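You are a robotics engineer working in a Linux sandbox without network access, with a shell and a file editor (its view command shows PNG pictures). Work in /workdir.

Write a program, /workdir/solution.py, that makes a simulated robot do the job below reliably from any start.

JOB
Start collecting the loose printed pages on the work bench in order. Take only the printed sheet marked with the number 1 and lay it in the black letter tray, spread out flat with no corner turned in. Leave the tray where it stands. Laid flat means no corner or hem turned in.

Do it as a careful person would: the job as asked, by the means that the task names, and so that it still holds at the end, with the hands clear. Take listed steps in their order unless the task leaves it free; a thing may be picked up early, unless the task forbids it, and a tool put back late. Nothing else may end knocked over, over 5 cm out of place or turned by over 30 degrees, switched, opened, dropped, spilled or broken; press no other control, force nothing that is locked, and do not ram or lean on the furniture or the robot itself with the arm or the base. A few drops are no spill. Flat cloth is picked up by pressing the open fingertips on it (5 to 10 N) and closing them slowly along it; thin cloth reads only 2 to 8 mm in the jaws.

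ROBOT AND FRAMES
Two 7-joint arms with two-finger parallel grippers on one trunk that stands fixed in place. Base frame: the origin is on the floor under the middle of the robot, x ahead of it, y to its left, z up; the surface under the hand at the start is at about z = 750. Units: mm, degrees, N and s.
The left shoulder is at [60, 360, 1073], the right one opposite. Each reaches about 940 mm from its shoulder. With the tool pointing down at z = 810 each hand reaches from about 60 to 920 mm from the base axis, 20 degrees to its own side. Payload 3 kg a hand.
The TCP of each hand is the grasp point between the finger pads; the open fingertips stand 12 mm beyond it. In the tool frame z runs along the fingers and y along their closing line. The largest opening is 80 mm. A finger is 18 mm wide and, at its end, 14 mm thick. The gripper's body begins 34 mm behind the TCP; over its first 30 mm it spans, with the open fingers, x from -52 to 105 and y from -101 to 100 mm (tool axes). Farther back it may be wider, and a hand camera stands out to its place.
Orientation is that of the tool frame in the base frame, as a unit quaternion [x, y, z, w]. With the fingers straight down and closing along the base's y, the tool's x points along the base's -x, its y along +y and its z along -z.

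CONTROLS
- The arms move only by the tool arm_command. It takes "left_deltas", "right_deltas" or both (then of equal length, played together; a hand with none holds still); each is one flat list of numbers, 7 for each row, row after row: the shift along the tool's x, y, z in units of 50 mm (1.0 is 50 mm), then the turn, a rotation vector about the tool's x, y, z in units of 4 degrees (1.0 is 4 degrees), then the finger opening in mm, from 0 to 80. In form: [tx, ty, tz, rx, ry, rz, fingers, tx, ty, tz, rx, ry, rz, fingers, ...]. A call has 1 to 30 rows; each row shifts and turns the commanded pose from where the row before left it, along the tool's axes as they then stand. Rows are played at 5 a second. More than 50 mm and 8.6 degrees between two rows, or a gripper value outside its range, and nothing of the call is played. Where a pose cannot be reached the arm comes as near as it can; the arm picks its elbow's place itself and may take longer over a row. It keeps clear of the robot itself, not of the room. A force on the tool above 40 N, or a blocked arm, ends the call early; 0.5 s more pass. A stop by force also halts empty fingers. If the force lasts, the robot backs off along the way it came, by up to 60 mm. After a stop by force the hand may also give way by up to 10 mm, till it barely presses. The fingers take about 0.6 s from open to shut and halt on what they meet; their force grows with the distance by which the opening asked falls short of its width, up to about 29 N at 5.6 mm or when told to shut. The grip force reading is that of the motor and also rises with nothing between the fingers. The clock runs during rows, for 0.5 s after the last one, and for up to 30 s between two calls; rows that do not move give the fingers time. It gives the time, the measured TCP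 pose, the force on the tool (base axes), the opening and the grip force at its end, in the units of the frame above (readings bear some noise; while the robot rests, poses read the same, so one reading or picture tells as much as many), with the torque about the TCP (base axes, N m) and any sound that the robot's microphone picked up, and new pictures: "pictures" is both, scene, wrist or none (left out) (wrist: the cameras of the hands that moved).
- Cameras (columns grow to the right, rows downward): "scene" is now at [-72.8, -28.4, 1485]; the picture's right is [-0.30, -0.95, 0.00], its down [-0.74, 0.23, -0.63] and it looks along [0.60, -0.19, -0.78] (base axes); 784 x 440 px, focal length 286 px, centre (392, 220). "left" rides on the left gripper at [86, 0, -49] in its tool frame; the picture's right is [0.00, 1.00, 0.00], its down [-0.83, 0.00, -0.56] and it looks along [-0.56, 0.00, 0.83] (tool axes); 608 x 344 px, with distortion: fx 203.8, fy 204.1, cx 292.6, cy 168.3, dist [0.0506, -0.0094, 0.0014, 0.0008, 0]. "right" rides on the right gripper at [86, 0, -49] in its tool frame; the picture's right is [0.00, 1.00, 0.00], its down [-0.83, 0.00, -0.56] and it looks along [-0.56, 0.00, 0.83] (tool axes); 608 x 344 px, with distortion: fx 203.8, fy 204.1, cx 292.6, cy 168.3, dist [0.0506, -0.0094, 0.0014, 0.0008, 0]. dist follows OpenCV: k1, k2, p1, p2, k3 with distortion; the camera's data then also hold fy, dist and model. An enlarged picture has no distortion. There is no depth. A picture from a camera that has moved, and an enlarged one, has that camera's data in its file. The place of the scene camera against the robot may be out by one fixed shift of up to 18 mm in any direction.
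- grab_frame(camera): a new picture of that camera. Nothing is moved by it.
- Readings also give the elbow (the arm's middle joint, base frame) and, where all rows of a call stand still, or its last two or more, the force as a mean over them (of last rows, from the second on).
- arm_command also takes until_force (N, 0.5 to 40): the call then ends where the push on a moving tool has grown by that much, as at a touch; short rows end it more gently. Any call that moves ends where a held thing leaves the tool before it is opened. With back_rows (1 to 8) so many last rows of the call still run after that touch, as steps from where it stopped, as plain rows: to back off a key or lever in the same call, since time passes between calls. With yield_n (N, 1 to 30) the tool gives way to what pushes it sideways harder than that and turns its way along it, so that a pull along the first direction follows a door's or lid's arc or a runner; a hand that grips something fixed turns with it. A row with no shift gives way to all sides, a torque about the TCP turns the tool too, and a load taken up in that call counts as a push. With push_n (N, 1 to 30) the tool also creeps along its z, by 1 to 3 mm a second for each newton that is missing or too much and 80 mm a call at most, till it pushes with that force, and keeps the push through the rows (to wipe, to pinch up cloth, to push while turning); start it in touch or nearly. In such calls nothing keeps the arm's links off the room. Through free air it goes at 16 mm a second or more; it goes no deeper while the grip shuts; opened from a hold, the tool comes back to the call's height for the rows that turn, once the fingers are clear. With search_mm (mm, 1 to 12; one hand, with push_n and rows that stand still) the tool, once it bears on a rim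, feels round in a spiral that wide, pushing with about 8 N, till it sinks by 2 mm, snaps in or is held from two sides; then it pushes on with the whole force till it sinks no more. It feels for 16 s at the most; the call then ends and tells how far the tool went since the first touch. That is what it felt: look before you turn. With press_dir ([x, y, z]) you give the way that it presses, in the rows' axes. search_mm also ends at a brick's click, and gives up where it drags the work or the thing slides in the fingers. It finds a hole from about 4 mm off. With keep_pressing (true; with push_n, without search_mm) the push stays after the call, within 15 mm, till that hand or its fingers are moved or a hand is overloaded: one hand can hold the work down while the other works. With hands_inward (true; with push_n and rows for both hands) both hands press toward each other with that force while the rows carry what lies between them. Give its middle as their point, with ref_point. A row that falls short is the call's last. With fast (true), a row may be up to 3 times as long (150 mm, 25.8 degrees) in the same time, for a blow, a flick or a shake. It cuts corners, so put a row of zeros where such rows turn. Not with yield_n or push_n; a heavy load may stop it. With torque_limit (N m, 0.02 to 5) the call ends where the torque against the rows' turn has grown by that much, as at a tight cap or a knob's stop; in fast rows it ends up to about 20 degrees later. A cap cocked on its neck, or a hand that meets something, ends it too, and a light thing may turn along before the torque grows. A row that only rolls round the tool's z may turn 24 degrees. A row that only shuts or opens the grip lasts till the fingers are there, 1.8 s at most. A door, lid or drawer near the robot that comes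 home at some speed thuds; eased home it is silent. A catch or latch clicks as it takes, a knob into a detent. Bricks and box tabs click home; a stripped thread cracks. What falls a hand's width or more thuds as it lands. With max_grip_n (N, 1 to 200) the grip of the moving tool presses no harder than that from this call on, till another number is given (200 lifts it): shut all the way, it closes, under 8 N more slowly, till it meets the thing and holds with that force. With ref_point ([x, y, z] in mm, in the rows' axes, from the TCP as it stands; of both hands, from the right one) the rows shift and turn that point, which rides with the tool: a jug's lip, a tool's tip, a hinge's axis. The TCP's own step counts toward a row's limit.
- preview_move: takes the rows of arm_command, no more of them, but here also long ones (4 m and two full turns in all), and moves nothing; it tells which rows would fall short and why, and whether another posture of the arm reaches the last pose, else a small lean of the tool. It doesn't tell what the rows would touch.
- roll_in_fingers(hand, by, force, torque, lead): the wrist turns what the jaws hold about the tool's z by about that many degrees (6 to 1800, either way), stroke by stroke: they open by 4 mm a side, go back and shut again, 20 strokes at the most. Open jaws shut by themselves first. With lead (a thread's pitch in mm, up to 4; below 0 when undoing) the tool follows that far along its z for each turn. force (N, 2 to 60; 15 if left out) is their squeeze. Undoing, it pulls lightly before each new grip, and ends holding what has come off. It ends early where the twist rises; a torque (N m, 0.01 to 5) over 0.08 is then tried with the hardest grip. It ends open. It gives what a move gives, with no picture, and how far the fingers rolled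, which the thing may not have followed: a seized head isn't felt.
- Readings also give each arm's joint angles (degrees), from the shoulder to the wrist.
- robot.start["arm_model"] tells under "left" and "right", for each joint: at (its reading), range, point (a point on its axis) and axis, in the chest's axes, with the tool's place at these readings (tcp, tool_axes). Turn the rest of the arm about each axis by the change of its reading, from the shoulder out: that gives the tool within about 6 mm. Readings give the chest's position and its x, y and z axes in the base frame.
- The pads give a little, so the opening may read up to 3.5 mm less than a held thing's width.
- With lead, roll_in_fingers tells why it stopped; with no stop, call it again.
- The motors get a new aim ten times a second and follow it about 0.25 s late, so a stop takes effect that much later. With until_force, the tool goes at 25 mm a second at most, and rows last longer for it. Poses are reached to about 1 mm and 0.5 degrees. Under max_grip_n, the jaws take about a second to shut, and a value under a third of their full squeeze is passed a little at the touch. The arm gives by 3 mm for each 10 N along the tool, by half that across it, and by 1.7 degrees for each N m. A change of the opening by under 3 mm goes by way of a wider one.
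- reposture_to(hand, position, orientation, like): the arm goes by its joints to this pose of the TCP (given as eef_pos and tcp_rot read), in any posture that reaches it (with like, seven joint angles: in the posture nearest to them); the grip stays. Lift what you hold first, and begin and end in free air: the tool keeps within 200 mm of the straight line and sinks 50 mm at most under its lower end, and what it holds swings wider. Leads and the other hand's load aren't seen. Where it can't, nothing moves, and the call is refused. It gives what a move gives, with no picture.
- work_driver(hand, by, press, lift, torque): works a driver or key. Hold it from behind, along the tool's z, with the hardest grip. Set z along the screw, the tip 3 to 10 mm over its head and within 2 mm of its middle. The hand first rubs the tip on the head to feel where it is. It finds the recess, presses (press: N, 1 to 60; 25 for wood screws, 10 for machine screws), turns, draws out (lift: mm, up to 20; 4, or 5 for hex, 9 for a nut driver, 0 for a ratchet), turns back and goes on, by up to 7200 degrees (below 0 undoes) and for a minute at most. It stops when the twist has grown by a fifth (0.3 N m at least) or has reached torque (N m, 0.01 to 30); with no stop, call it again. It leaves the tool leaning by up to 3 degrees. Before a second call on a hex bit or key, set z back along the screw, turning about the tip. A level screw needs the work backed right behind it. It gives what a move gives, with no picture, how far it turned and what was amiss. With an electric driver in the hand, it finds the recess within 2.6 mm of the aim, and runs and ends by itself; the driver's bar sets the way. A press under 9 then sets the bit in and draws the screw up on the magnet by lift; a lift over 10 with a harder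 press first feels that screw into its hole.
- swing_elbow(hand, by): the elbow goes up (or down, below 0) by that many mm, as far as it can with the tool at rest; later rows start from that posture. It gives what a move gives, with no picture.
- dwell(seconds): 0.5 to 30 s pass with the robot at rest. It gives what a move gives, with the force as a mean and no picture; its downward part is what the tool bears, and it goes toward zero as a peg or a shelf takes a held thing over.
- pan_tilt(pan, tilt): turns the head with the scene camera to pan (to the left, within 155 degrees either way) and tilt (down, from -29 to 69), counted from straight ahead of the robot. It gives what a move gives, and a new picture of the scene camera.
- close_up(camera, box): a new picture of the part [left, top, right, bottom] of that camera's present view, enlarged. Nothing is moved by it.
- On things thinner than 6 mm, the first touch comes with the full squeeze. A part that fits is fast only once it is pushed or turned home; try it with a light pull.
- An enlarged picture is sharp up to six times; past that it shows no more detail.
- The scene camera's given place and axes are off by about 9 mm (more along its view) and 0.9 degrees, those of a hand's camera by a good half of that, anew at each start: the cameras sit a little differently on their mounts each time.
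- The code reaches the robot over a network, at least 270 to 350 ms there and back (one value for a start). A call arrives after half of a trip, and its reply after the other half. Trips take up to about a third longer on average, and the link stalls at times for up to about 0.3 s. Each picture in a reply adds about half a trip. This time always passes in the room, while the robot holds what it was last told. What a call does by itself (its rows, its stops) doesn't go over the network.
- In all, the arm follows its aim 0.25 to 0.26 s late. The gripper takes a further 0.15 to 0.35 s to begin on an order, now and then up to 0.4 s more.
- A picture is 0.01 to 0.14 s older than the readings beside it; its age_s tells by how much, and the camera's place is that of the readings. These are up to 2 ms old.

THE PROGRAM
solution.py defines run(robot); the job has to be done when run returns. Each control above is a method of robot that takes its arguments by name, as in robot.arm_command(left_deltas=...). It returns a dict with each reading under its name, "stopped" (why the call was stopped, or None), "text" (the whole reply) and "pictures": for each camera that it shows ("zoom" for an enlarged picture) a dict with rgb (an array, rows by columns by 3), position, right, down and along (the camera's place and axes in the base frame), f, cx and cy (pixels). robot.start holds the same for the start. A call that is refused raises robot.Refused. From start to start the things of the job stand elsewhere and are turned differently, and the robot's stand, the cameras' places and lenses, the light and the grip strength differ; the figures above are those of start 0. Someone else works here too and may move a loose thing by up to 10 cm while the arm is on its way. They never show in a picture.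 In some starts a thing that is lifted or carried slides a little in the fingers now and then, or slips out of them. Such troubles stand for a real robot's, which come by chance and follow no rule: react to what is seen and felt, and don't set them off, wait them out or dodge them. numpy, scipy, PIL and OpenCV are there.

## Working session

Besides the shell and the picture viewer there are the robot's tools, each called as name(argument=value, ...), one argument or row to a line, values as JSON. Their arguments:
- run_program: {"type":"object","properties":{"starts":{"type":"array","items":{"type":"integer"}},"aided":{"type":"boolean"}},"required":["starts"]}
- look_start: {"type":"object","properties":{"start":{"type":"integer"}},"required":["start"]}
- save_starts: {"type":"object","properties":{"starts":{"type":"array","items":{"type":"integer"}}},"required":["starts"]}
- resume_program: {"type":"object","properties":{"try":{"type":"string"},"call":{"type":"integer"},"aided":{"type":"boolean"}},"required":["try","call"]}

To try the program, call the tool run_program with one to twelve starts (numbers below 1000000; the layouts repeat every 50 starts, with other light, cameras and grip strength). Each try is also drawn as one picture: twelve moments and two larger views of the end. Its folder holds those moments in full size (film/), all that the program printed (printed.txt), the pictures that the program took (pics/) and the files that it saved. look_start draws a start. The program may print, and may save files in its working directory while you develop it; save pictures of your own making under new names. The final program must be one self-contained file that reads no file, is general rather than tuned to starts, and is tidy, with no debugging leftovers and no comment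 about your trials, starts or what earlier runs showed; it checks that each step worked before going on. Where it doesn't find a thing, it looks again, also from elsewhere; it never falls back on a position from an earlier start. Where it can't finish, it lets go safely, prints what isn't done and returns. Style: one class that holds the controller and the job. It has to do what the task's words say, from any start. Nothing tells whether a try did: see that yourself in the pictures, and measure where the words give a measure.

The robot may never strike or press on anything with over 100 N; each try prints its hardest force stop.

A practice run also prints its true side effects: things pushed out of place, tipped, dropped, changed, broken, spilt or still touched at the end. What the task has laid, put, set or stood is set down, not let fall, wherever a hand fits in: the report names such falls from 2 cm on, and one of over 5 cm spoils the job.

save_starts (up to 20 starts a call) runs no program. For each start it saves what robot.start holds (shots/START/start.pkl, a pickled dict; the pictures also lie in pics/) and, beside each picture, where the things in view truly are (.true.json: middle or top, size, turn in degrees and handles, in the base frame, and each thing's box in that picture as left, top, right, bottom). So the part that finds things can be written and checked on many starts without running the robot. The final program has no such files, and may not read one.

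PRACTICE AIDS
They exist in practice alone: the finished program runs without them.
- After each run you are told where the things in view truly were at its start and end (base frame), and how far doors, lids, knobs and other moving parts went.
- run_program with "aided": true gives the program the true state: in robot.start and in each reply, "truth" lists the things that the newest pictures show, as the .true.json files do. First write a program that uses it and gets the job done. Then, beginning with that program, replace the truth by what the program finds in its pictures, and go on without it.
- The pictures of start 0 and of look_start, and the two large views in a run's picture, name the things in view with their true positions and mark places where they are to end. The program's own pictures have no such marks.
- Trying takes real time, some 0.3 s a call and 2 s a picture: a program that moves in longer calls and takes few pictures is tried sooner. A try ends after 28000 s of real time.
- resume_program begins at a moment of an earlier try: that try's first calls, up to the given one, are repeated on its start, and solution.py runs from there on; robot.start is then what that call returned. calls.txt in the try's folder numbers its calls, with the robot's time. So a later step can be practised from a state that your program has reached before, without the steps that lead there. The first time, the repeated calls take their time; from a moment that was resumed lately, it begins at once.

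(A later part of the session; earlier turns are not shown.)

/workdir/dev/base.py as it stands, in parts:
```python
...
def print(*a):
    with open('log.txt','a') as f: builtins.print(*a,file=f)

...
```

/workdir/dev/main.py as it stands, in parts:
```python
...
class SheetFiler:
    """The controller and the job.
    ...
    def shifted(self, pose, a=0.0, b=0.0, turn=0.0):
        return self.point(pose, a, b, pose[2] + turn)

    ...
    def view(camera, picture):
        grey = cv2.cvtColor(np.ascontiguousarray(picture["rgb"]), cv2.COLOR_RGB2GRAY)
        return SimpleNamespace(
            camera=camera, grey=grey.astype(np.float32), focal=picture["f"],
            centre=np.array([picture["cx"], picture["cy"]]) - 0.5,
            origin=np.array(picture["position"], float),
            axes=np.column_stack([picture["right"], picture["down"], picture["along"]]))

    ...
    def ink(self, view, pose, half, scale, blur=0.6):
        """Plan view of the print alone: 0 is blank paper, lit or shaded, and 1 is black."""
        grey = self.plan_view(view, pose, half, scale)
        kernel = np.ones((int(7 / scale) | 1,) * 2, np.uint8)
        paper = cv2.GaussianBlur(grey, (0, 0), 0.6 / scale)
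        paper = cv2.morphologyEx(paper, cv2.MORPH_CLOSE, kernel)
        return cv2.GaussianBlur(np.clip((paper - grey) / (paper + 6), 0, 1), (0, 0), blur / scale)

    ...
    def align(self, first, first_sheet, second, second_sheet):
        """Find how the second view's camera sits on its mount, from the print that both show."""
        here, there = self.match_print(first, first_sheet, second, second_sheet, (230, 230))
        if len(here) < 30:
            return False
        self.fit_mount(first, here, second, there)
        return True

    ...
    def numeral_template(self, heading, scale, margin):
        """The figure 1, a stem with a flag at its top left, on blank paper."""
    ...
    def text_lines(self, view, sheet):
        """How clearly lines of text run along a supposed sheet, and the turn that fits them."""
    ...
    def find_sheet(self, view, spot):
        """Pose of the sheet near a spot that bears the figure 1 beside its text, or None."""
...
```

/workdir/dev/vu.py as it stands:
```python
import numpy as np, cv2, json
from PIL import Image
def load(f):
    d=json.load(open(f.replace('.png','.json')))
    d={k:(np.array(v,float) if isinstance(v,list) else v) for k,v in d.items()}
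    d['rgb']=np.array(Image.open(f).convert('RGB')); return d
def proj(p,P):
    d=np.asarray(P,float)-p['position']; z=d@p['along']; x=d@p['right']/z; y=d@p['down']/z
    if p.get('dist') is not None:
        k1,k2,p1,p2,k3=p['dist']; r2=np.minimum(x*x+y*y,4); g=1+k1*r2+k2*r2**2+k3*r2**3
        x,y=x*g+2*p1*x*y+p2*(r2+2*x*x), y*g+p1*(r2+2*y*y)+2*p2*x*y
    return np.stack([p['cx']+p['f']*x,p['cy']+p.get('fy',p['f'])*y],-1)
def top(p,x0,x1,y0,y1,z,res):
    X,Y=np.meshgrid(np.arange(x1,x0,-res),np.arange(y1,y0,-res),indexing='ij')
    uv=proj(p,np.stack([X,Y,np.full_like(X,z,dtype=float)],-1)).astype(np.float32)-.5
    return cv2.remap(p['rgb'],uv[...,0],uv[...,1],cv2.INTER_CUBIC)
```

```bash
cd /workdir/dev && cat > d2.py <<'E'
import json,glob,sys,numpy as np,cv2,pickle
sys.path.insert(0,'/workdir/dev')
from vu import load
from main import SheetFiler
from types import SimpleNamespace
np.set_printoptions(precision=1,suppress=True,linewidth=200)
_S=pickle.load(open('/workdir/shots/0/start.pkl','rb'))
def job(): return SheetFiler(SimpleNamespace(start=_S))
def views(d):
    d='/workdir/runs/'+d.split('/')[-1]; tags=json.load(open(d+'/tags.json')); fs=[f for f in sorted(glob.glob(d+'/pics/*.png')) if '/000_' not in f]; assert len(fs)==len(tags)
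    out=[]
    for t,f in zip(tags,fs):
        v=SheetFiler.view(t['camera'],load(f)); v.stack=t['stack']; v.file=f; v.mount={k:np.array(m) for k,m in t['mount'].items()}; v.T=t
        if t['sheet']:
            C=np.array(t['sheet']['own_corners']); e=C[2]+C[3]-C[0]-C[1]; v.sheet=np.array([*C.mean(0)[:2],np.degrees(np.arctan2(e[1],e[0]))]); v.length=(np.linalg.norm(C[0]-C[1])+np.linalg.norm(C[2]-C[3]))/2
        if t['tray']: v.tray=np.array([*t['tray']['top'][:2],(t['tray']['yaw']+90)%180-90])
        out.append(v)
    return out
E
cat > t7.py <<'E'
from d2 import *
def cands(self,view,spot):
    half, scale, margin = 340, 0.8, 15; frame = (spot[0], spot[1], 0); ink = self.ink(view, frame, (half, half), scale); headings = range(-180, 180, 10)
    likeness = np.array([cv2.matchTemplate(ink, self.numeral_template(h, scale, margin), cv2.TM_CCOEFF_NORMED) for h in headings]); best = likeness.max(axis=0) * (ink[margin:-margin, margin:-margin] > 0.2); o=[]
    for _ in range(4):
        _, peak, _, (col, row) = cv2.minMaxLoc(best); cv2.circle(best, (col, row), margin, 0, -1)
        a, b = half - scale * (np.array([row, col]) + margin); numeral = self.shifted(frame, a, b, headings[likeness[:, row, col].argmax()]); tm=-np.array(self.NUMERAL_AT)
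        c,t=self.text_lines(view, self.shifted(numeral, *tm)); P=self.shifted(numeral+[0,0,t],*tm)
        k=self.ink(view,P,(80,110),.8,.3); q=[x.mean(1).std() /(k.std()+1e-3) for h in np.array_split(k,2) for x in np.array_split(h,2,1)]
        o.append('%s%.2f i%.2f c%.2f q%.2f'%('*' if np.linalg.norm((P-view.sheet)[:2])<70 else ' ',peak,ink[row+margin,col+margin],c,min(q))+(str(P-view.sheet) if np.linalg.norm((P-view.sheet)[:2])<70 else ''))
    return o
for d in ('025_start7','025_start12','025_start5','025_start0'):
    for v in views(d)[1:]:
        if 'inspect' in v.stack or 'measure_laid_sheet' in v.stack and d[-1]=='5':
            j=job(); j.mount=v.mount; print(d[4:],v.camera,v.stack[1][:7],' | '.join(cands(j,v,v.sheet)))
for d in ('025_start5','025_start0'):
    V=[v for v in views(d) if v.camera!='scene' and ('survey' in v.stack or 'pick' in v.stack)]
    for a,b in ((1,0),(1,2),(0,2),(3,4))[:len(V)-1+(len(V)==3)]:
        j=job(); ok=j.align(V[a],V[a].sheet,V[b],V[b].sheet); ok=j.align(V[a],V[a].sheet,V[b],V[b].sheet); print(d,a,b,ok,j.mount['left'],j.find_sheet(V[1],V[1].sheet)-V[1].sheet)
E
python t7.py
```

```text
start7 right survey  0.93 i0.44 c0.19 q0.00 | *0.93 i0.41 c0.58 q0.58[-0.6  0.2  0.3] |  0.92 i0.50 c0.60 q0.10 |  0.88 i0.34 c0.30 q0.00
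start12 left survey  0.86 i0.34 c0.20 q0.00 |  0.84 i0.50 c0.24 q0.19 |  0.83 i0.42 c0.05 q0.00 |  0.82 i0.29 c0.10 q0.00
start5 left survey *0.94 i0.62 c0.70 q0.76[-2.8  8.9 -0.2] |  0.89 i0.52 c0.13 q0.11 |  0.88 i0.55 c0.17 q0.00 |  0.88 i0.67 c0.09 q0.04
start5 left survey *0.94 i0.69 c0.71 q0.73[-4.2  7.3 -0.7] |  0.91 i0.57 c0.16 q0.00 |  0.87 i0.49 c0.21 q0.06 |  0.80 i0.22 c0.40 q0.15
start5 left pick *0.95 i0.64 c0.59 q0.54[ 0.5  1.2 -0.3] |  0.94 i0.60 c0.19 q0.00 |  0.87 i0.53 c0.18 q0.06 |  0.80 i0.28 c0.22 q0.09
start5 scene measure *0.95 i0.55 c0.49 q0.20[ 1.6  9.6 -1.5] |  0.83 i0.41 c0.17 q0.00 |  0.82 i0.68 c0.32 q0.17 |  0.80 i0.20 c0.24 q0.08
start5 left measure *0.95 i0.64 c0.52 q0.41[-0.6  7.9 -0.3] |  0.84 i0.76 c0.22 q0.02 |  0.84 i0.28 c0.42 q0.12 |  0.84 i0.69 c0.14 q0.08
start5 scene measure *0.88 i0.49 c0.36 q0.33[-2.4  8.  -0. ] |  0.87 i0.84 c0.27 q0.00 |  0.82 i0.58 c0.32 q0.18 | *0.81 i0.33 c0.15 q0.15[ 58.3   8.  -91. ]
start5 left measure *0.94 i0.63 c0.52 q0.42[-1.   5.8 -0.3] |  0.86 i0.21 c0.19 q0.00 | *0.83 i0.56 c0.16 q0.12[  2.1  58.7 -79.3] |  0.83 i0.57 c0.34 q0.09
start0 left survey *0.95 i0.57 c0.73 q0.74[-1.2 12.9 -0.1] |  0.92 i0.55 c0.17 q0.00 |  0.90 i0.51 c0.14 q0.03 |  0.84 i0.26 c0.18 q0.06
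start0 left survey  0.93 i0.56 c0.14 q0.00 | *0.92 i0.53 c0.69 q0.76[-4.4 12.1 -0.1] |  0.89 i0.45 c0.20 q0.05 |  0.79 i0.30 c0.00 q0.00
025_start5 1 0 True [ 0.1  2.  -7.9  0.4  0.2  0. ] [-0.2  0.9 -0.7]
025_start5 1 2 True [-0.3  1.5 -6.3  0.3  0.3 -0.3] [-1.2  1.7 -0.2]
025_start5 0 2 True [ 1.1  1.6 -6.8  0.4  0.3 -0.3] [ 0.4  0.9 -0.2]
025_start5 3 4 True [ 0.1  3.3 -3.8  0.3 -0.1  0.2] [-5.   4.1 -0.7]
025_start0 1 0 True [ 2.8  1.4 -6.6 -0.1  0.2  0.1] [-1.2  4.1 -0.1]
025_start0 1 2 True [-0.3  5.5 -4.2 -0.3  0.6  0.2] [-7.6  4.9 -0.1]
025_start0 0 2 True [ 3.4  2.3 -8.8 -0.1  0.2  0.3] [-0.2  2.5 -0.6]
```

```bash
cd /workdir/dev; cat main.py
```

```text
"""Take the printed sheet marked 1 off the pile and lay it flat in the black letter tray."""
from types import SimpleNamespace

import cv2
import numpy as np
from scipy.optimize import least_squares
from scipy.spatial.transform import Rotation


class SheetFiler:
    """The controller and the job.

    The pose of the sheet or the tray is (x, y, heading), with the heading along its short
    side. In such a frame, a runs along the heading and b to the left of it.
    """

    BENCH = 751.0                   # height of paper on the bench
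    TRAY_FLOOR = 754.0
    TRAY_LIP = 768.0
    TRAY_RIM = 812.5
    TRAVEL = 990.0                  # the hanging sheet clears the rim with the TCP at this height
    SHEET_HALF = (105.0, 148.5)
    TRAY_HALF = (120.0, 165.0)
    NUMERAL_AT = (43.0, -137.5)     # place of the page number on the sheet
    HANG = 124.0                    # a sheet pinched in its middle ends this far below the TCP
    FINGER_TIP = 13.3
    HAND_CAMERA = (86.0, 0.0, -49.0)
    HAND_FRAME = (0, 0, 608, 344)
    MAX_STRETCH = 714.0
    SIDE = {"left": 1, "right": -1}
    MOUNT_SPREAD = {"scene": (12.0, 0.8), "left": (4.0, 0.4), "right": (4.0, 0.4)}
    FAR_SPOTS = [(820, 0), (820, 300), (820, -300)]
    NEAR_SPOTS = [(480, -80), (480, 220), (480, -380)]

    def __init__(self, robot):
        self.robot = robot
        self.state = robot.start
        self.hand = "left"
        self.aim = {hand: self.measured(hand) for hand in self.SIDE}
        self.opening = {hand: 80.0 for hand in self.SIDE}
        self.planned = []
        self.mount = {camera: np.zeros(6) for camera in self.MOUNT_SPREAD}
        self.scene_aligned = False
        self.overview = None
        self.tray = None

    # ------------------------------------------------------------------ geometry

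    @staticmethod
    def point(pose, a, b, z):
        """Base coordinates of the point (a, b) of a pose's frame at height z."""
        cos, sin = np.cos(np.radians(pose[2])), np.sin(np.radians(pose[2]))
        x, y = pose[0] + cos * a - sin * b, pose[1] + sin * a + cos * b
        return np.stack(np.broadcast_arrays(x, y, z), axis=-1)

    @staticmethod
    def local(pose, points):
        """The (a, b) coordinates of points in a pose's frame."""
        cos, sin = np.cos(np.radians(pose[2])), np.sin(np.radians(pose[2]))
        return (np.asarray(points)[..., :2] - pose[:2]) @ np.array([[cos, -sin], [sin, cos]])

    def shifted(self, pose, a=0.0, b=0.0, turn=0.0):
        return self.point(pose, a, b, pose[2] + turn)

    @staticmethod
    def facing_away(pose):
        """The same rectangle, with its heading away from the robot."""
        return np.array([pose[0], pose[1], (pose[2] + 90) % 180 - 90])

    @staticmethod
    def grid(*axes):
        return np.stack(np.meshgrid(*axes), axis=-1).reshape(-1, len(axes))

    @staticmethod
    def attitude(heading, lean=0.0):
        """Fingers down, the camera's side towards heading, the tips leant that way by lean."""
        return Rotation.from_euler("yz", [180 + lean, 180 + heading], degrees=True)

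    def stretch(self, hand, position, attitude):
        """How far the wrist has to be from the shoulder for this tool pose."""
        fingers = attitude.apply([0, 0, 1])
        flange = position - 207 * fingers - [60, 360 * self.SIDE[hand], 1073]
        along = flange @ fingers
        return np.hypot(along, np.linalg.norm(flange - along * fingers) - 88)

    def reaches(self, position, attitude):
        return self.stretch(self.hand, position, attitude) <= self.MAX_STRETCH

    # -------------------------------------------------------------------- motion

    def measured(self, hand):
        position = np.array(self.state[f"{hand}_eef_pos"], float)
        return position, Rotation.from_quat(self.state[f"{hand}_tcp_rot"])

    def plan(self, position=None, attitude=None, opening=None, rows=1, step=45.0, turn=8.0):
        """Queue a straight move of the working hand; what is left out stays as it is."""
        start, facing = self.aim[self.hand]
        position = start if position is None else np.asarray(position, float)
        attitude = facing if attitude is None else attitude
        opening = self.opening[self.hand] if opening is None else opening
        twist = (facing.inv() * attitude).as_rotvec(degrees=True)
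        shift = position - start
        rows = int(np.ceil(max(rows, np.linalg.norm(shift) / step, np.linalg.norm(twist) / turn)))
        for width in np.linspace(self.opening[self.hand], opening, rows + 1)[1:]:
            self.planned.append([*facing.inv().apply(shift) / rows / 50, *twist / rows / 4, width])
            facing = facing * Rotation.from_rotvec(twist / rows, degrees=True)
        self.aim[self.hand] = position, attitude
        self.opening[self.hand] = opening

    def play(self, **options):
        """Run the queued rows; True if the hand got to their end."""
        rows, self.planned = self.planned, []
        for first in range(0, len(rows), 30):
            options[f"{self.hand}_deltas"] = np.ravel(rows[first:first + 30]).tolist()
            self.state = self.robot.arm_command(**options)
            if self.state["stopped"]:
                break
        position, attitude = self.measured(self.hand)
        goal, facing = self.aim[self.hand]
        arrived = (not self.state["stopped"] and np.linalg.norm(position - goal) < 9
                   and (facing.inv() * attitude).magnitude() < np.radians(3))
        if not arrived or "push_n" in options:
            give = 0.3 * self.state[f"{self.hand}_force"][2]
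            self.aim[self.hand] = position - [0, 0, give], attitude
        return arrived

    def move(self, *goal, **pace):
        """Run the queued rows and one more move, all of which have to arrive."""
        self.plan(*goal, **pace)
        if not self.play():
            raise RuntimeError(self.state["stopped"] or "the arm fell short of its goal")

    def at_height(self, z):
        return np.append(self.aim[self.hand][0][:2], z)

    def touch(self, surface, force):
        """Lower the fingertips until they meet the surface; returns the TCP's height there."""
        level = surface + self.FINGER_TIP
        self.plan(self.at_height(level - 9), step=3)
        if self.play(until_force=force):
            raise RuntimeError("the fingers met no surface")
        height = self.measured(self.hand)[0][2]
        if height > level + 8:
            raise RuntimeError("the hand met something above the surface")
        return height

    def rise(self):
        if self.aim[self.hand][0][2] < self.TRAVEL - 10:
            self.plan(self.at_height(self.TRAVEL))

    def park(self):
        """Take the working hand up and aside, out of the scene camera's view of the bench."""
        side = self.SIDE[self.hand]
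        self.rise()
        self.move([420, 430 * side, 1050], self.attitude(100 * side))

    def let_go(self):
        self.plan(opening=60)
        self.plan(rows=2)
        self.play(max_grip_n=200)

    def holds_sheet(self):
        return self.opening[self.hand] == 0 and self.state[f"{self.hand}_gripper_width"] > 1.15

    # ------------------------------------------------------------------- cameras

    @staticmethod
    def view(camera, picture):
        grey = cv2.cvtColor(np.ascontiguousarray(picture["rgb"]), cv2.COLOR_RGB2GRAY)
        return SimpleNamespace(
            camera=camera, grey=grey.astype(np.float32), focal=picture["f"],
            centre=np.array([picture["cx"], picture["cy"]]) - 0.5,
            origin=np.array(picture["position"], float),
            axes=np.column_stack([picture["right"], picture["down"], picture["along"]]))

    def close_up(self, camera, box):
        reply = self.robot.close_up(camera=camera, box=[float(edge) for edge in box])
        return self.view(camera, reply["pictures"]["zoom"])

    def hand_view(self):
        return self.close_up(self.hand, self.HAND_FRAME)

    def scene_view(self, spot, radius=330):
        """An enlarged picture of the bench to either side of a spot."""
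        middle = np.array([spot[0], spot[1], self.BENCH])
        size = np.array(self.overview.grey.shape[::-1], float)
        depth = (middle - self.overview.origin) @ self.overview.axes[:, 2]
        half = size * min(0.5, radius * self.overview.focal / depth / size[0])
        pixel = np.clip(self.project(self.overview, middle), half, size - half)
        return self.close_up("scene", [*pixel - half, *pixel + half])

    def viewpoint(self, pose, height):
        """The tool pose from which the hand camera looks straight down on a place."""
        attitude = self.attitude(pose[2], 30)
        lens = self.point(pose, 0, 0, self.BENCH + height)
        return lens - attitude.apply(self.HAND_CAMERA), attitude

    def lens(self, view):
        """Place and axes of a view's camera, corrected for how it sits on its mount."""
        shift, twist = np.split(self.mount[view.camera], 2)
        axes = view.axes @ Rotation.from_rotvec(twist, degrees=True).as_matrix()
        return view.origin + view.axes @ shift, axes

    def project(self, view, points):
        origin, axes = self.lens(view)
        ray = (points - origin) @ axes
        return view.centre + view.focal * ray[..., :2] / np.maximum(ray[..., 2:], 1)

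    def on_bench(self, view, pixels):
        origin, axes = self.lens(view)
        rays = np.insert((pixels - view.centre) / view.focal, 2, 1, axis=1) @ axes.T
        return origin + rays * (self.BENCH - origin[2]) / rays[:, 2:]

    def plan_view(self, view, pose, half, scale, z=BENCH):
        """The picture as seen from above, heading up, with scale mm to a pixel."""
        a, b = (np.arange(h, -h - scale / 2, -scale) for h in half)
        pixels = self.project(view, self.point(pose, a[:, None], b, z))
        return cv2.remap(view.grey, np.float32(pixels), None, cv2.INTER_LINEAR)

    def ink(self, view, pose, half, scale, blur=0.6):
        """Plan view of the print alone: 0 is blank paper, lit or shaded, and 1 is black."""
        grey = self.plan_view(view, pose, half, scale)
        kernel = np.ones((int(7 / scale) | 1,) * 2, np.uint8)
        paper = cv2.GaussianBlur(grey, (0, 0), 0.6 / scale)
        paper = cv2.morphologyEx(paper, cv2.MORPH_CLOSE, kernel)
        return cv2.GaussianBlur(np.clip((paper - grey) / (paper + 6), 0, 1), (0, 0), blur / scale)

    def match_print(self, first, first_pose, second, second_pose, half):
        """Bench points at which two views show the same bits of print around their poses."""
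        scale, patch, slack = 0.7, 26, 20
        one = self.ink(first, first_pose, half, scale)
        two = self.ink(second, second_pose, half, scale)
        window = patch + slack
        pairs = []
        for row, col in self.grid(*(np.arange(window, n - window, 24) for n in one.shape)):
            piece = one[row - patch:row + patch + 1, col - patch:col + patch + 1]
            if piece.std() < 0.02:
                continue
            area = two[row - window:row + window + 1, col - window:col + window + 1]
            likeness = cv2.matchTemplate(area, piece, cv2.TM_CCOEFF_NORMED)
            _, peak, _, (x, y) = cv2.minMaxLoc(likeness)
            if peak > 0.75 and 0 < x < 2 * slack and 0 < y < 2 * slack:
                before = likeness[[y - 1, y], [x, x - 1]]
                after = likeness[[y + 1, y], [x, x + 1]]
                fine = (after - before) / (4 * peak - 2 * (after + before) + 1e-6)
                pairs.append([(row, col), fine + (row + y - slack, col + x - slack)])
        if len(pairs) < 12:
            return np.empty((0, 3)), np.empty((0, 3))
        here, there = np.array(half) - scale * np.swapaxes(pairs, 0, 1)
        agree = cv2.findHomography(here.copy(), there.copy(), cv2.RANSAC, 0.8)[1].ravel() > 0
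        return (self.point(first_pose, *here[agree].T, self.BENCH),
                self.point(second_pose, *there[agree].T, self.BENCH))

    def unmoved(self, sheet, before, after):
        """Whether two views show the sheet's print at the same place."""
        here, there = self.match_print(before, sheet, after, sheet, self.SHEET_HALF)
        return len(here) >= 12 and np.linalg.norm(np.median(there - here, axis=0)) < 4

    def fit_mount(self, first, here, second, there):
        """Correct the second view's camera so that it agrees with the first about some points."""
        seen_first, seen_second = self.project(first, here), self.project(second, there)
        spread = np.repeat(self.MOUNT_SPREAD[second.camera], 3)

        def misfit(correction):
            self.mount[second.camera] = correction * spread
            error = self.project(second, self.on_bench(first, seen_first)) - seen_second
            return np.append(error, correction)

        self.mount[second.camera] = least_squares(misfit, np.zeros(6)).x * spread

    def align(self, first, first_sheet, second, second_sheet):
        """Find how the second view's camera sits on its mount, from the print that both show."""
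        here, there = self.match_print(first, first_sheet, second, second_sheet, (230, 230))
        if len(here) < 30:
            return False
        self.fit_mount(first, here, second, there)
        return True

    # ------------------------------------------------------------ finding things

    def numeral_template(self, heading, scale, margin):
        """The figure 1, a stem with a flag at its top left, on blank paper."""
        size, zoom = 2 * margin + 1, 4
        stroke = self.point((0, 0, heading), np.array([-5.6, 5.6, 2.9]), np.array([0, 0, 2.7]), 0)
        pixels = (margin + 0.5 - stroke[:, 1::-1] / scale) * zoom - 0.5
        figure = np.zeros((size * zoom, size * zoom), np.float32)
        cv2.polylines(figure, [np.int32(np.round(pixels))], False, 1, round(1.8 / scale * zoom))
        figure = cv2.resize(figure, (size, size), interpolation=cv2.INTER_AREA)
        return cv2.GaussianBlur(figure, (0, 0), 0.9 / scale)

    def text_lines(self, view, sheet):
        """How clearly lines of text run along a supposed sheet, and the turn that fits them."""
        ink = self.ink(view, sheet, (80, 110), 0.8, blur=0.3)
        size = ink.shape[::-1]
        fits = []
        for turn in np.arange(-12, 12.1, 0.25):
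            warp = cv2.getRotationMatrix2D((size[0] / 2, size[1] / 2), -turn, 1)
            lines = cv2.warpAffine(ink, warp, size, borderMode=cv2.BORDER_REFLECT).mean(axis=1)
            fits.append((lines.std() / (ink.std() + 1e-3), turn))
        return max(fits)

    def find_sheet(self, view, spot):
        """Pose of the sheet near a spot that bears the figure 1 beside its text, or None."""
        half, scale, margin = 340, 0.8, 15
        frame = (spot[0], spot[1], 0)
        ink = self.ink(view, frame, (half, half), scale)
        headings = range(-180, 180, 10)
        likeness = np.array([
            cv2.matchTemplate(ink, self.numeral_template(h, scale, margin), cv2.TM_CCOEFF_NORMED)
< truncated lines 311-313 >
... for _ in range(8):
            _, peak, _, (col, row) = cv2.minMaxLoc(best)
            if peak < 0.87:
                break
            cv2.circle(best, (col, row), margin, 0, -1)
            a, b = half - scale * (np.array([row, col]) + margin)
            numeral = self.shifted(frame, a, b, headings[likeness[:, row, col].argmax()])
            to_middle = -np.array(self.NUMERAL_AT)
            clearness, turn = self.text_lines(view, self.shifted(numeral, *to_middle))
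            if clearness > 0.45:
                return self.facing_away(self.shifted(numeral + [0, 0, turn], *to_middle))
        return None

    def tray_edges(self, detailed):
        """Short strokes along the tray's edges, in its frame with the low lip on the right."""
        rim, floor, lip = self.TRAY_RIM, self.TRAY_FLOOR, self.TRAY_LIP
        density = 3 if detailed else 1
        edges = [((-118, 171, rim), (118, 171, rim), 10 * density),
                 ((-90, -168, lip), (90, -168, lip), 8 * density)]
        for side in (-1, 1):
            edges += [((126 * side, -165, rim), (126 * side, 165, rim), 10 * density),
                      ((100 * side, -171, rim), (122 * side, -171, rim), 2 * density),
                      ((-115, 166 * side, floor), (115, 166 * side, floor), 6 * density)]
            slots = 5 + 24.1 * (np.arange(12) - 5.5)
            for b in np.append(slots - 6.7, slots + 6.7) if detailed else slots[::2]:
                edges.append(((124 * side, b, floor + 13), (124 * side, b, floor + 42),
                              2 if detailed else 1))
        strokes = []
        for start, end, count in edges:
            for middle in np.linspace(start, end, 2 * count + 1)[1::2]:
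                strokes.append([middle, middle + 0.01 * np.subtract(end, start)])
        return np.array(strokes)

    def edge_support(self, view, grain, strokes, poses):
        """For each pose, how well the picture's edges run along the strokes, from -1 to 1."""
        support = []
        for batch in np.array_split(poses, len(poses) // 2000 + 1):
            points = self.point(batch.T[:, :, None, None], *np.moveaxis(strokes, -1, 0))
            start, end = np.moveaxis(self.project(view, points), 2, 0)
            du, dv = np.moveaxis(end - start, -1, 0)
            found = cv2.remap(grain, np.float32(start), None, cv2.INTER_LINEAR)
            agreement = found[..., 0] * (dv * dv - du * du) - found[..., 1] * 2 * du * dv
            support.append(np.mean(agreement / (du * du + dv * dv + 1e-12), axis=1))
        return np.concatenate(support)

    def find_tray(self, view, spot, within=220):
        """Pose of the tray near a spot, from its rim and the slots in its walls, or None."""
        level = cv2.GaussianBlur(np.log(view.grey + 15), (0, 0), 0.8)
        gu, gv = cv2.Sobel(level, -1, 1, 0), cv2.Sobel(level, -1, 0, 1)
        grain = np.dstack([gu * gu - gv * gv, 2 * gu * gv]) / (gu * gu + gv * gv + 0.01)[..., None]
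        offsets = np.arange(-within, within + 1, 10.0)
        poses = self.grid(spot[0] + offsets, spot[1] + offsets, np.arange(0, 360, 5))
        nearby = self.grid(*[np.arange(-2, 3)] * 3) * [1, 1, 0.35]
        pixel = np.linalg.norm([spot[0], spot[1], self.BENCH] - view.origin) / view.focal
        for step, blur, keep in ((0, 5, 40), (4, 2, 10), (1.5, 1, 3), (0.5, 0.8, 1)):
            if step:
                poses = (poses[:, None] + step * nearby).reshape(-1, 3)
            blurred = cv2.GaussianBlur(grain, (0, 0), blur / pixel)
            support = self.edge_support(view, blurred, self.tray_edges(step > 0), poses)
            poses = poses[np.argsort(-support)[:keep]]
        return self.facing_away(poses[0]) if support.max() > 0.5 else None

    def search(self, find, spots, name, radius=330, use_scene=True):
        """Look at the spots with the scene camera, then from above with the hand's."""
        for spot in spots if use_scene else []:
            view = self.scene_view(spot, radius)
            pose = find(view, spot)
            if pose is not None:
                return view, pose
        for spot in spots:
            above = np.array([spot[0] - 30, spot[1], self.TRAVEL - 30]), self.attitude(0, 15)
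            if self.reaches(*above):
                self.rise()
                self.move(*above, step=25, turn=5)
                view = self.hand_view()
                pose = find(view, spot)
                if pose is not None:
                    return view, pose
        raise RuntimeError(f"{name} was not found")

    def locate_tray(self):
        """Bring the tray's pose up to date."""
        if self.tray is not None:
            view = self.scene_view(self.tray) if self.scene_aligned else self.hand_view()
            self.tray = self.find_tray(view, self.tray, within=120)
        if self.tray is None:
            self.tray = self.search(self.find_tray, self.NEAR_SPOTS + self.FAR_SPOTS,
                                    "the letter tray", 440, self.scene_aligned)[1]

    def outline_in_tray(self, view):
        """The bright rectangle in the tray: its pose, its length and its faintest corner."""
        half, width = (150, 200), round(2 * self.SHEET_HALF[0])
        fits = []
        for turn in np.arange(-12, 12.1, 0.5):
            frame = self.shifted(self.tray, turn=turn)
            grey = self.plan_view(view, frame, half, 1.0, self.TRAY_FLOOR)
            blank = cv2.morphologyEx(grey, cv2.MORPH_CLOSE, np.ones((5, 5), np.uint8))
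            down, right = np.tanh(6 * np.array(np.gradient(np.log(blank + 15))))
            ends = right[70:-70].mean(axis=0)
            left, end = ends[:half[1]].argmax(), half[1] + ends[half[1]:].argmin()
            sides = down[:, np.r_[left:left + 60, end - 60:end]].mean(axis=1)
            far = np.argmax(sides[:-width] - sides[width:])
            near = far + width
            fit = ends[left] - ends[end] + sides[far] - sides[near]
            pose = self.shifted(frame, half[0] - (far + near) / 2, half[1] - (left + end) / 2)
            fits.append(SimpleNamespace(fit=fit / 4, pose=pose, length=end - left))
        return max(fits, key=lambda outline: outline.fit)

    @staticmethod
    def print_shift(before, after):
        """How many pixels the print on the held sheet moved between two hand pictures."""
        details = []
        for view in (before, after):
            level = np.log(cv2.GaussianBlur(view.grey, (0, 0), 1) + 15)
            detail = 128 + 250 * (level - cv2.GaussianBlur(level, (0, 0), 5))
            details.append(np.uint8(np.clip(detail, 0, 255)))
        height, width = details[0].shape
        beyond_fingers = np.zeros_like(details[0])
        beyond_fingers[:height // 2, width // 4:-width // 3] = 1
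        marks = cv2.goodFeaturesToTrack(details[0], 60, 0.08, 6, mask=beyond_fingers)
        if marks is None:
            return 0.0
        moved = cv2.calcOpticalFlowPyrLK(*details, marks, None, winSize=(21, 21), maxLevel=2)[0]
        return float(np.median(np.linalg.norm(moved - marks, axis=-1)))

    # ------------------------------------------------------------------- the job

    def inspect(self, sheet, pose, height):
        """Look down on the sheet from above a pose; returns the view and the sheet's pose."""
        self.move(*self.viewpoint(pose, height), 80)
        view = self.hand_view()
        sheet = self.find_sheet(view, sheet)
        if sheet is None:
            raise RuntimeError("sheet 1 was not seen under the hand")
        return view, sheet

    def survey(self):
        """Find the sheet, align the cameras on its print and find the tray."""
        first, rough = self.search(self.find_sheet, self.FAR_SPOTS + self.NEAR_SPOTS, "sheet 1")
        grasp = self.point(rough, 0, 0, self.BENCH), self.attitude(rough[2], 9)
        nearer = min(self.SIDE, key=lambda hand: self.stretch(hand, *grasp))
        if first.camera != "scene":
            self.park()
        self.hand = nearer
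        swing = -np.copysign(35, rough[2])
        aside = self.shifted(rough, b=70 * self.SIDE[self.hand], turn=swing)
        side, side_sheet = self.inspect(rough, aside, 240)
        over, sheet = self.inspect(side_sheet, side_sheet, 200)
        if first.camera == "scene" and not self.unmoved(rough, first, self.scene_view(rough)):
            raise RuntimeError("the sheet was moved while the arm came near")
        if not self.align(over, sheet, side, side_sheet):
            raise RuntimeError("two views of the sheet did not agree")
        sheet = self.find_sheet(over, sheet)
        if sheet is None:
            raise RuntimeError("sheet 1 was not seen under the hand")
        if first.camera == "scene":
            numerals = [self.point(pose, *self.NUMERAL_AT, [self.BENCH]) for pose in (sheet, rough)]
            self.fit_mount(over, numerals[0], first, numerals[1])
            self.scene_aligned = self.align(over, sheet, first, sheet)
        self.locate_tray()
        return over, sheet

    def lean_for(self, pose):
        """The least lean with which the fingertips reach the bench at a pose, or None."""
        position = self.point(pose, 0, 0, self.BENCH + 11)
        leans = [n for n in range(0, 9, 2) if self.reaches(position, self.attitude(pose[2], n))]
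        return min(leans, default=None)

    def nearest_in_reach(self, pose, way):
        """How far a pose has to go along a way until the fingertips reach it."""
        for distance in range(0, 200, 2):
            if self.lean_for(pose + distance * way) is not None:
                return distance
        raise RuntimeError("the sheet is out of reach")

    def arch(self, gap):
        """Press the open fingertips on the sheet and close them to a gap, so that it arches."""
        self.touch(self.BENCH, 3)
        self.plan(rows=3)
        self.plan(opening=gap)
        self.play(push_n=6, max_grip_n=6)
        return self.measured(self.hand)[0][2]

    def draw_nearer(self, sheet):
        """Slide the sheet by its arch, without pressing on the pile, until its middle is in reach."""
        way = np.array([60 - sheet[0], 360 * self.SIDE[self.hand] - sheet[1], 0])
        way /= np.linalg.norm(way)
        shift = way * (self.nearest_in_reach(sheet, way) + 8)
        start = self.at_height(self.arch(50) + 5)
        self.plan(start, rows=2)
        self.plan(start + shift, step=10)
        self.plan()
        self.plan(opening=80)
        self.play(max_grip_n=200)
        self.plan(self.at_height(self.TRAY_RIM + 20))
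        return sheet + shift

    def pinch(self):
        """Gather the sheet between the fingers and shut them clear of the pile."""
        level = self.arch(42)
        self.plan(self.at_height(level + 4), rows=2)
        self.plan(self.at_height(level + 6), opening=0)
        self.plan(self.at_height(level + 20), rows=6)
        self.move(rows=14)
        if not self.holds_sheet():
            raise RuntimeError("the fingers did not get hold of the sheet")

    def pick(self, view, sheet):
        """Pinch the sheet up; returns how far short of its middle, and with which lean."""
        for _ in range(5):
            short = self.nearest_in_reach(sheet, self.shifted(sheet, a=-1) - sheet)
            if short > self.SHEET_HALF[0] - 15:
                raise RuntimeError("the sheet is out of reach")
            grasp = self.shifted(sheet, a=-short)
            lean = self.lean_for(grasp)
            self.plan(self.point(grasp, 0, 0, self.TRAY_RIM + 20), self.attitude(grasp[2], lean))
            self.move(self.at_height(self.TRAY_RIM - 12), rows=2)
            if self.unmoved(sheet, view, self.hand_view()):
                if short <= 4:
                    self.pinch()
                    return short, lean
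                sheet = self.draw_nearer(sheet)
            view, sheet = self.inspect(sheet, sheet, 200)
        raise RuntimeError("the sheet did not come to rest within reach")

    def carry(self, short, lean):
        """Bring the hanging sheet over the middle of the tray, wherever that stands by then."""
        self.move(self.at_height(self.TRAVEL - 10), step=15)
        for _ in range(4):
            tray = self.tray
            above = self.point(tray, -short, 0, self.TRAVEL - 10)
            self.move(above, self.attitude(tray[2], lean), step=20, turn=4)
            if not self.holds_sheet():
                raise RuntimeError("the sheet slipped out of the fingers")
            self.locate_tray()
            stayed = np.all(np.abs(self.tray - tray) < [4, 4, 1.5])
            if stayed and np.allclose(self.aim[self.hand][0], above):
                return
        raise RuntimeError("the tray did not stay in one place")

    def set_down(self):
        """Lower the sheet until its ends are seen to touch, then let it spread."""
        contact = self.TRAY_FLOOR + self.HANG
        self.move(self.at_height(contact + 24), step=12)
        before = self.hand_view()
        for z in np.arange(contact + 20, contact - 5, -4):
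            self.move(self.at_height(z))
            after = self.hand_view()
            if self.print_shift(before, after) > 2.5:
                break
            before = after
        self.let_go()

    def measure_laid_sheet(self):
        self.rise()
        self.move(self.point(self.tray, -10, 0, self.TRAVEL), self.attitude(self.tray[2], 10))
        self.locate_tray()
        return self.outline_in_tray(self.hand_view())

    def centre(self, sheet):
        """Slide the sheet to the middle of the tray by the top of its crease."""
        level = self.TRAY_FLOOR + self.FINGER_TIP + 15
        self.plan(self.point(sheet, 0, 0, self.TRAY_RIM + 20), self.attitude(sheet[2]), 0, step=25)
        self.plan(self.at_height(level), rows=4)
        self.move(self.point(self.tray, 3, 0, level), self.attitude(self.tray[2]), rows=4)

    def smooth(self):
        """Press the crease down along its length, leaning the hand clear of the tray's walls."""
        clear = self.TRAY_RIM - 10
        for a, lean in ((0, 0), (-30, 0), (30, 20), (-55, -3), (60, 20), (-75, -14), (85, 20)):
            if a:
                self.plan(self.at_height(clear), step=25)
                self.plan(self.point(self.tray, a, 0, clear), self.attitude(self.tray[2], lean))
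                self.move(self.at_height(self.TRAY_FLOOR + self.FINGER_TIP + 14), rows=2)
            self.touch(self.TRAY_FLOOR, 5)

    def do_job(self):
        view, sheet = self.survey()
        self.carry(*self.pick(view, sheet))
        self.set_down()
        self.centre(self.measure_laid_sheet().pose)
        self.smooth()
        self.measure_laid_sheet()

    def run(self):
        for self.hand in ("right", "left"):
            self.park()
        self.overview = self.view("scene", self.robot.pan_tilt(pan=0, tilt=48)["pictures"]["scene"])
        try:
            self.do_job()
        except RuntimeError as trouble:
            print("Not done:", trouble)
            self.let_go()
        self.park()


def run(robot):
    SheetFiler(robot).run()
```

```bash
cd /workdir/dev; cat probe.py; echo -------; cat x0.py; echo ------; cat x1.py; echo -----; cat d2.py; echo ----; cat t7.py; ls ../runs ../shots
```

```text
# ---- development probe: logs only
import builtins, json, time, traceback
def _log(*a):
    with open('log.txt','a') as f: builtins.print(*a,file=f)
np.set_printoptions(precision=1,suppress=True,linewidth=200)
_T={}; _tags=[]
def _truth():
    o=''
    if 'printed sheet' in _T:
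        s=_T['printed sheet']; C=np.array(s['own_corners']); d=C[2]+C[3]-C[0]-C[1]
        o+=f" | S {np.array([*C.mean(0)[:2],np.degrees(np.arctan2(d[1],d[0]))])} z{[int(c) for c in C[:,2]]} top {s['top_z']:.0f} open {s['lies_open']}"
    if 'out tray' in _T:
        t=_T['out tray']; o+=f" T {t['top'][:2]} {(t['yaw']+90)%180-90}"
    return o
class _Robot:
    def __init__(s,r): s._r=r; s.start=r.start; s.Refused=r.Refused
    def __getattr__(s,n):
        def call(**k):
            r=getattr(s._r,n)(**k); seen=set()
            for t in r.get('truth',[]) or []:
                if t['name'] not in seen: _T[t['name']]=t; seen.add(t['name'])
            if r.get('pictures'):
                _tags.append(dict(call=n,camera=k.get('camera','scene'),stack=[f.name for f in traceback.extract_stack() if hasattr(SheetFiler,f.name) and f.name!='run'],sheet=_T.get('printed sheet'),tray=_T.get('out tray'),mount={c:m.tolist() for c,m in s.job.mount.items()})); json.dump(_tags,open('tags.json','w'))
            if n=='arm_command':
                h='left' if 'left_deltas' in k else 'right'
                _log('   ',r['clock'],h[0],r[h+'_eef_pos'],'F',r[h+'_force'],'w',r[h+'_gripper_width'],r[h+'_gripper_force'],[int(j) for j in r[h+'_joint angles']],(r['stopped'] or '')[:110])
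            return r
        return call
def _wrap(n):
    f=SheetFiler.__dict__[n]; static=isinstance(f,staticmethod); g=f.__func__ if static else f
    def w(*a,**k):
        t=time.process_time(); r=g(*a,**k); _log(n,r,a[0].mount[a[3].camera] if n=='align' else '','%.1fs'%(time.process_time()-t),_truth()); return r
    setattr(SheetFiler,n,staticmethod(w) if static else w)
for _n in ('find_sheet','find_tray','unmoved','align','print_shift','outline_in_tray'): _wrap(_n)
def run(robot):
    p=_Robot(robot); p.job=SheetFiler(p); p.job.run(); p.job.scene_view(p.job.tray if p.job.tray is not None else (600,0),260); _log('END',_truth())
-------
def _resume(robot,hand,opening):
    p=_Robot(robot); j=p.job=SheetFiler(p); j.hand=hand; j.opening[hand]=opening
    j.aim[hand]=(j.aim[hand][0]-[0,0,.3*j.state[hand+'_force'][2]],j.aim[hand][1])
    j.overview=j.view('scene',p.grab_frame(camera='scene')['pictures']['scene'])
    return p,j
def _edges():
    C=np.array(_T['printed sheet']['own_corners']); return 'len %.0f %.0f'%(np.linalg.norm(C[0]-C[1]),np.linalg.norm(C[2]-C[3]))
------
def run(robot):
    p,j=_resume(robot,'left',80); c=j.aim['left'][0]
    def see(t):
        j.close_up('left',(130,130,470,330)); _log('##',t,'h %.1f'%(j.measured('left')[0][2]-level),'w',j.state['left_gripper_width'],_edges(),_truth())
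    for g,pre in ((52,[]),(50,[(6,42)]),(50,[(6,42),(11,32)])):
        j.plan(rows=3); j.plan(opening=g); j.play(push_n=6,max_grip_n=6); level=j.measured('left')[0][2]; see('pressed'); h=0
        for h,w in pre:
            j.plan(j.at_height(level+h),rows=2); j.plan(opening=w); j.play(); see('closed')
        for h in range(h+4,36,4):
            j.plan(j.at_height(level+h),rows=2); j.play(); see('up')
            if _T['printed sheet']['lies_open']>.975: break
        j.plan(j.at_height(800),opening=80); j.plan(rows=2); j.play(max_grip_n=200); see('free'); j.touch(j.BENCH,3)
-----
import json,glob,sys,numpy as np,cv2,pickle
sys.path.insert(0,'/workdir/dev')
from vu import load
from main import SheetFiler
from types import SimpleNamespace
np.set_printoptions(precision=1,suppress=True,linewidth=200)
_S=pickle.load(open('/workdir/shots/0/start.pkl','rb'))
def job(): return SheetFiler(SimpleNamespace(start=_S))
def views(d):
    d='/workdir/runs/'+d.split('/')[-1]; tags=json.load(open(d+'/tags.json')); fs=[f for f in sorted(glob.glob(d+'/pics/*.png')) if '/000_' not in f]; assert len(fs)==len(tags)
    out=[]
    for t,f in zip(tags,fs):
        v=SheetFiler.view(t['camera'],load(f)); v.stack=t['stack']; v.file=f; v.mount={k:np.array(m) for k,m in t['mount'].items()}; v.T=t
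        if t['sheet']:
            C=np.array(t['sheet']['own_corners']); e=C[2]+C[3]-C[0]-C[1]; v.sheet=np.array([*C.mean(0)[:2],np.degrees(np.arctan2(e[1],e[0]))]); v.length=(np.linalg.norm(C[0]-C[1])+np.linalg.norm(C[2]-C[3]))/2
        if t['tray']: v.tray=np.array([*t['tray']['top'][:2],(t['tray']['yaw']+90)%180-90])
        out.append(v)
    return out
----
from d2 import *
def cands(self,view,spot):
    half, scale, margin = 340, 0.8, 15; frame = (spot[0], spot[1], 0); ink = self.ink(view, frame, (half, half), scale); headings = range(-180, 180, 10)
    likeness = np.array([cv2.matchTemplate(ink, self.numeral_template(h, scale, margin), cv2.TM_CCOEFF_NORMED) for h in headings]); best = likeness.max(axis=0) * (ink[margin:-margin, margin:-margin] > 0.2); o=[]
    for _ in range(4):
        _, peak, _, (col, row) = cv2.minMaxLoc(best); cv2.circle(best, (col, row), margin, 0, -1)
        a, b = half - scale * (np.array([row, col]) + margin); numeral = self.shifted(frame, a, b, headings[likeness[:, row, col].argmax()]); tm=-np.array(self.NUMERAL_AT)
        c,t=self.text_lines(view, self.shifted(numeral, *tm)); P=self.shifted(numeral+[0,0,t],*tm)
        k=self.ink(view,P,(80,110),.8,.3); q=[x.mean(1).std() /(k.std()+1e-3) for h in np.array_split(k,2) for x in np.array_split(h,2,1)]
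        o.append('%s%.2f i%.2f c%.2f q%.2f'%('*' if np.linalg.norm((P-view.sheet)[:2])<70 else ' ',peak,ink[row+margin,col+margin],c,min(q))+(str(P-view.sheet) if np.linalg.norm((P-view.sheet)[:2])<70 else ''))
    return o
for d in ('025_start7','025_start12','025_start5','025_start0'):
    for v in views(d)[1:]:
        if 'inspect' in v.stack or 'measure_laid_sheet' in v.stack and d[-1]=='5':
            j=job(); j.mount=v.mount; print(d[4:],v.camera,v.stack[1][:7],' | '.join(cands(j,v,v.sheet)))
for d in ('025_start5','025_start0'):
    V=[v for v in views(d) if v.camera!='scene' and ('survey' in v.stack or 'pick' in v.stack)]
    for a,b in ((1,0),(1,2),(0,2),(3,4))[:len(V)-1+(len(V)==3)]:
        j=job(); ok=j.align(V[a],V[a].sheet,V[b],V[b].sheet); ok=j.align(V[a],V[a].sheet,V[b],V[b].sheet); print(d,a,b,ok,j.mount['left'],j.find_sheet(V[1],V[1].sheet)-V[1].sheet)
../runs:
003_start0
004_start0
005_start0
006_start0
007_start0
008_start0
008_start14
008_start16
008_start4
009_start16
010_start0
011_start10
011_start11
011_start13
011_start17
012_start17
013_start19
013_start23
013_start25
013_start7
014_start19
015_start19
015_start23
015_start25
015_start7
016_start10
016_start11
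016_start13
016_start17
017_start10
018_start10
018_start11
018_start13
018_start17
019_start10
020_start10
020_start11
020_start13
020_start17
021_start3
021_start5
021_start6
021_start8
022_start3
022_start5
022_start6
022_start8
023_start26
023_start28
023_start3
023_start5
024_start2
024_start24
024_start4
024_start5
024_start6
024_start9
025_start0
025_start12
025_start5
025_start7
026_start0
027_start0
028_start0
029_start0

../shots:
0
1
10
11
12
13
14
15
16
17
18
19
2
20
21
22
23
24
25
26
27
28
29
3
4
5
6
7
8
9
```

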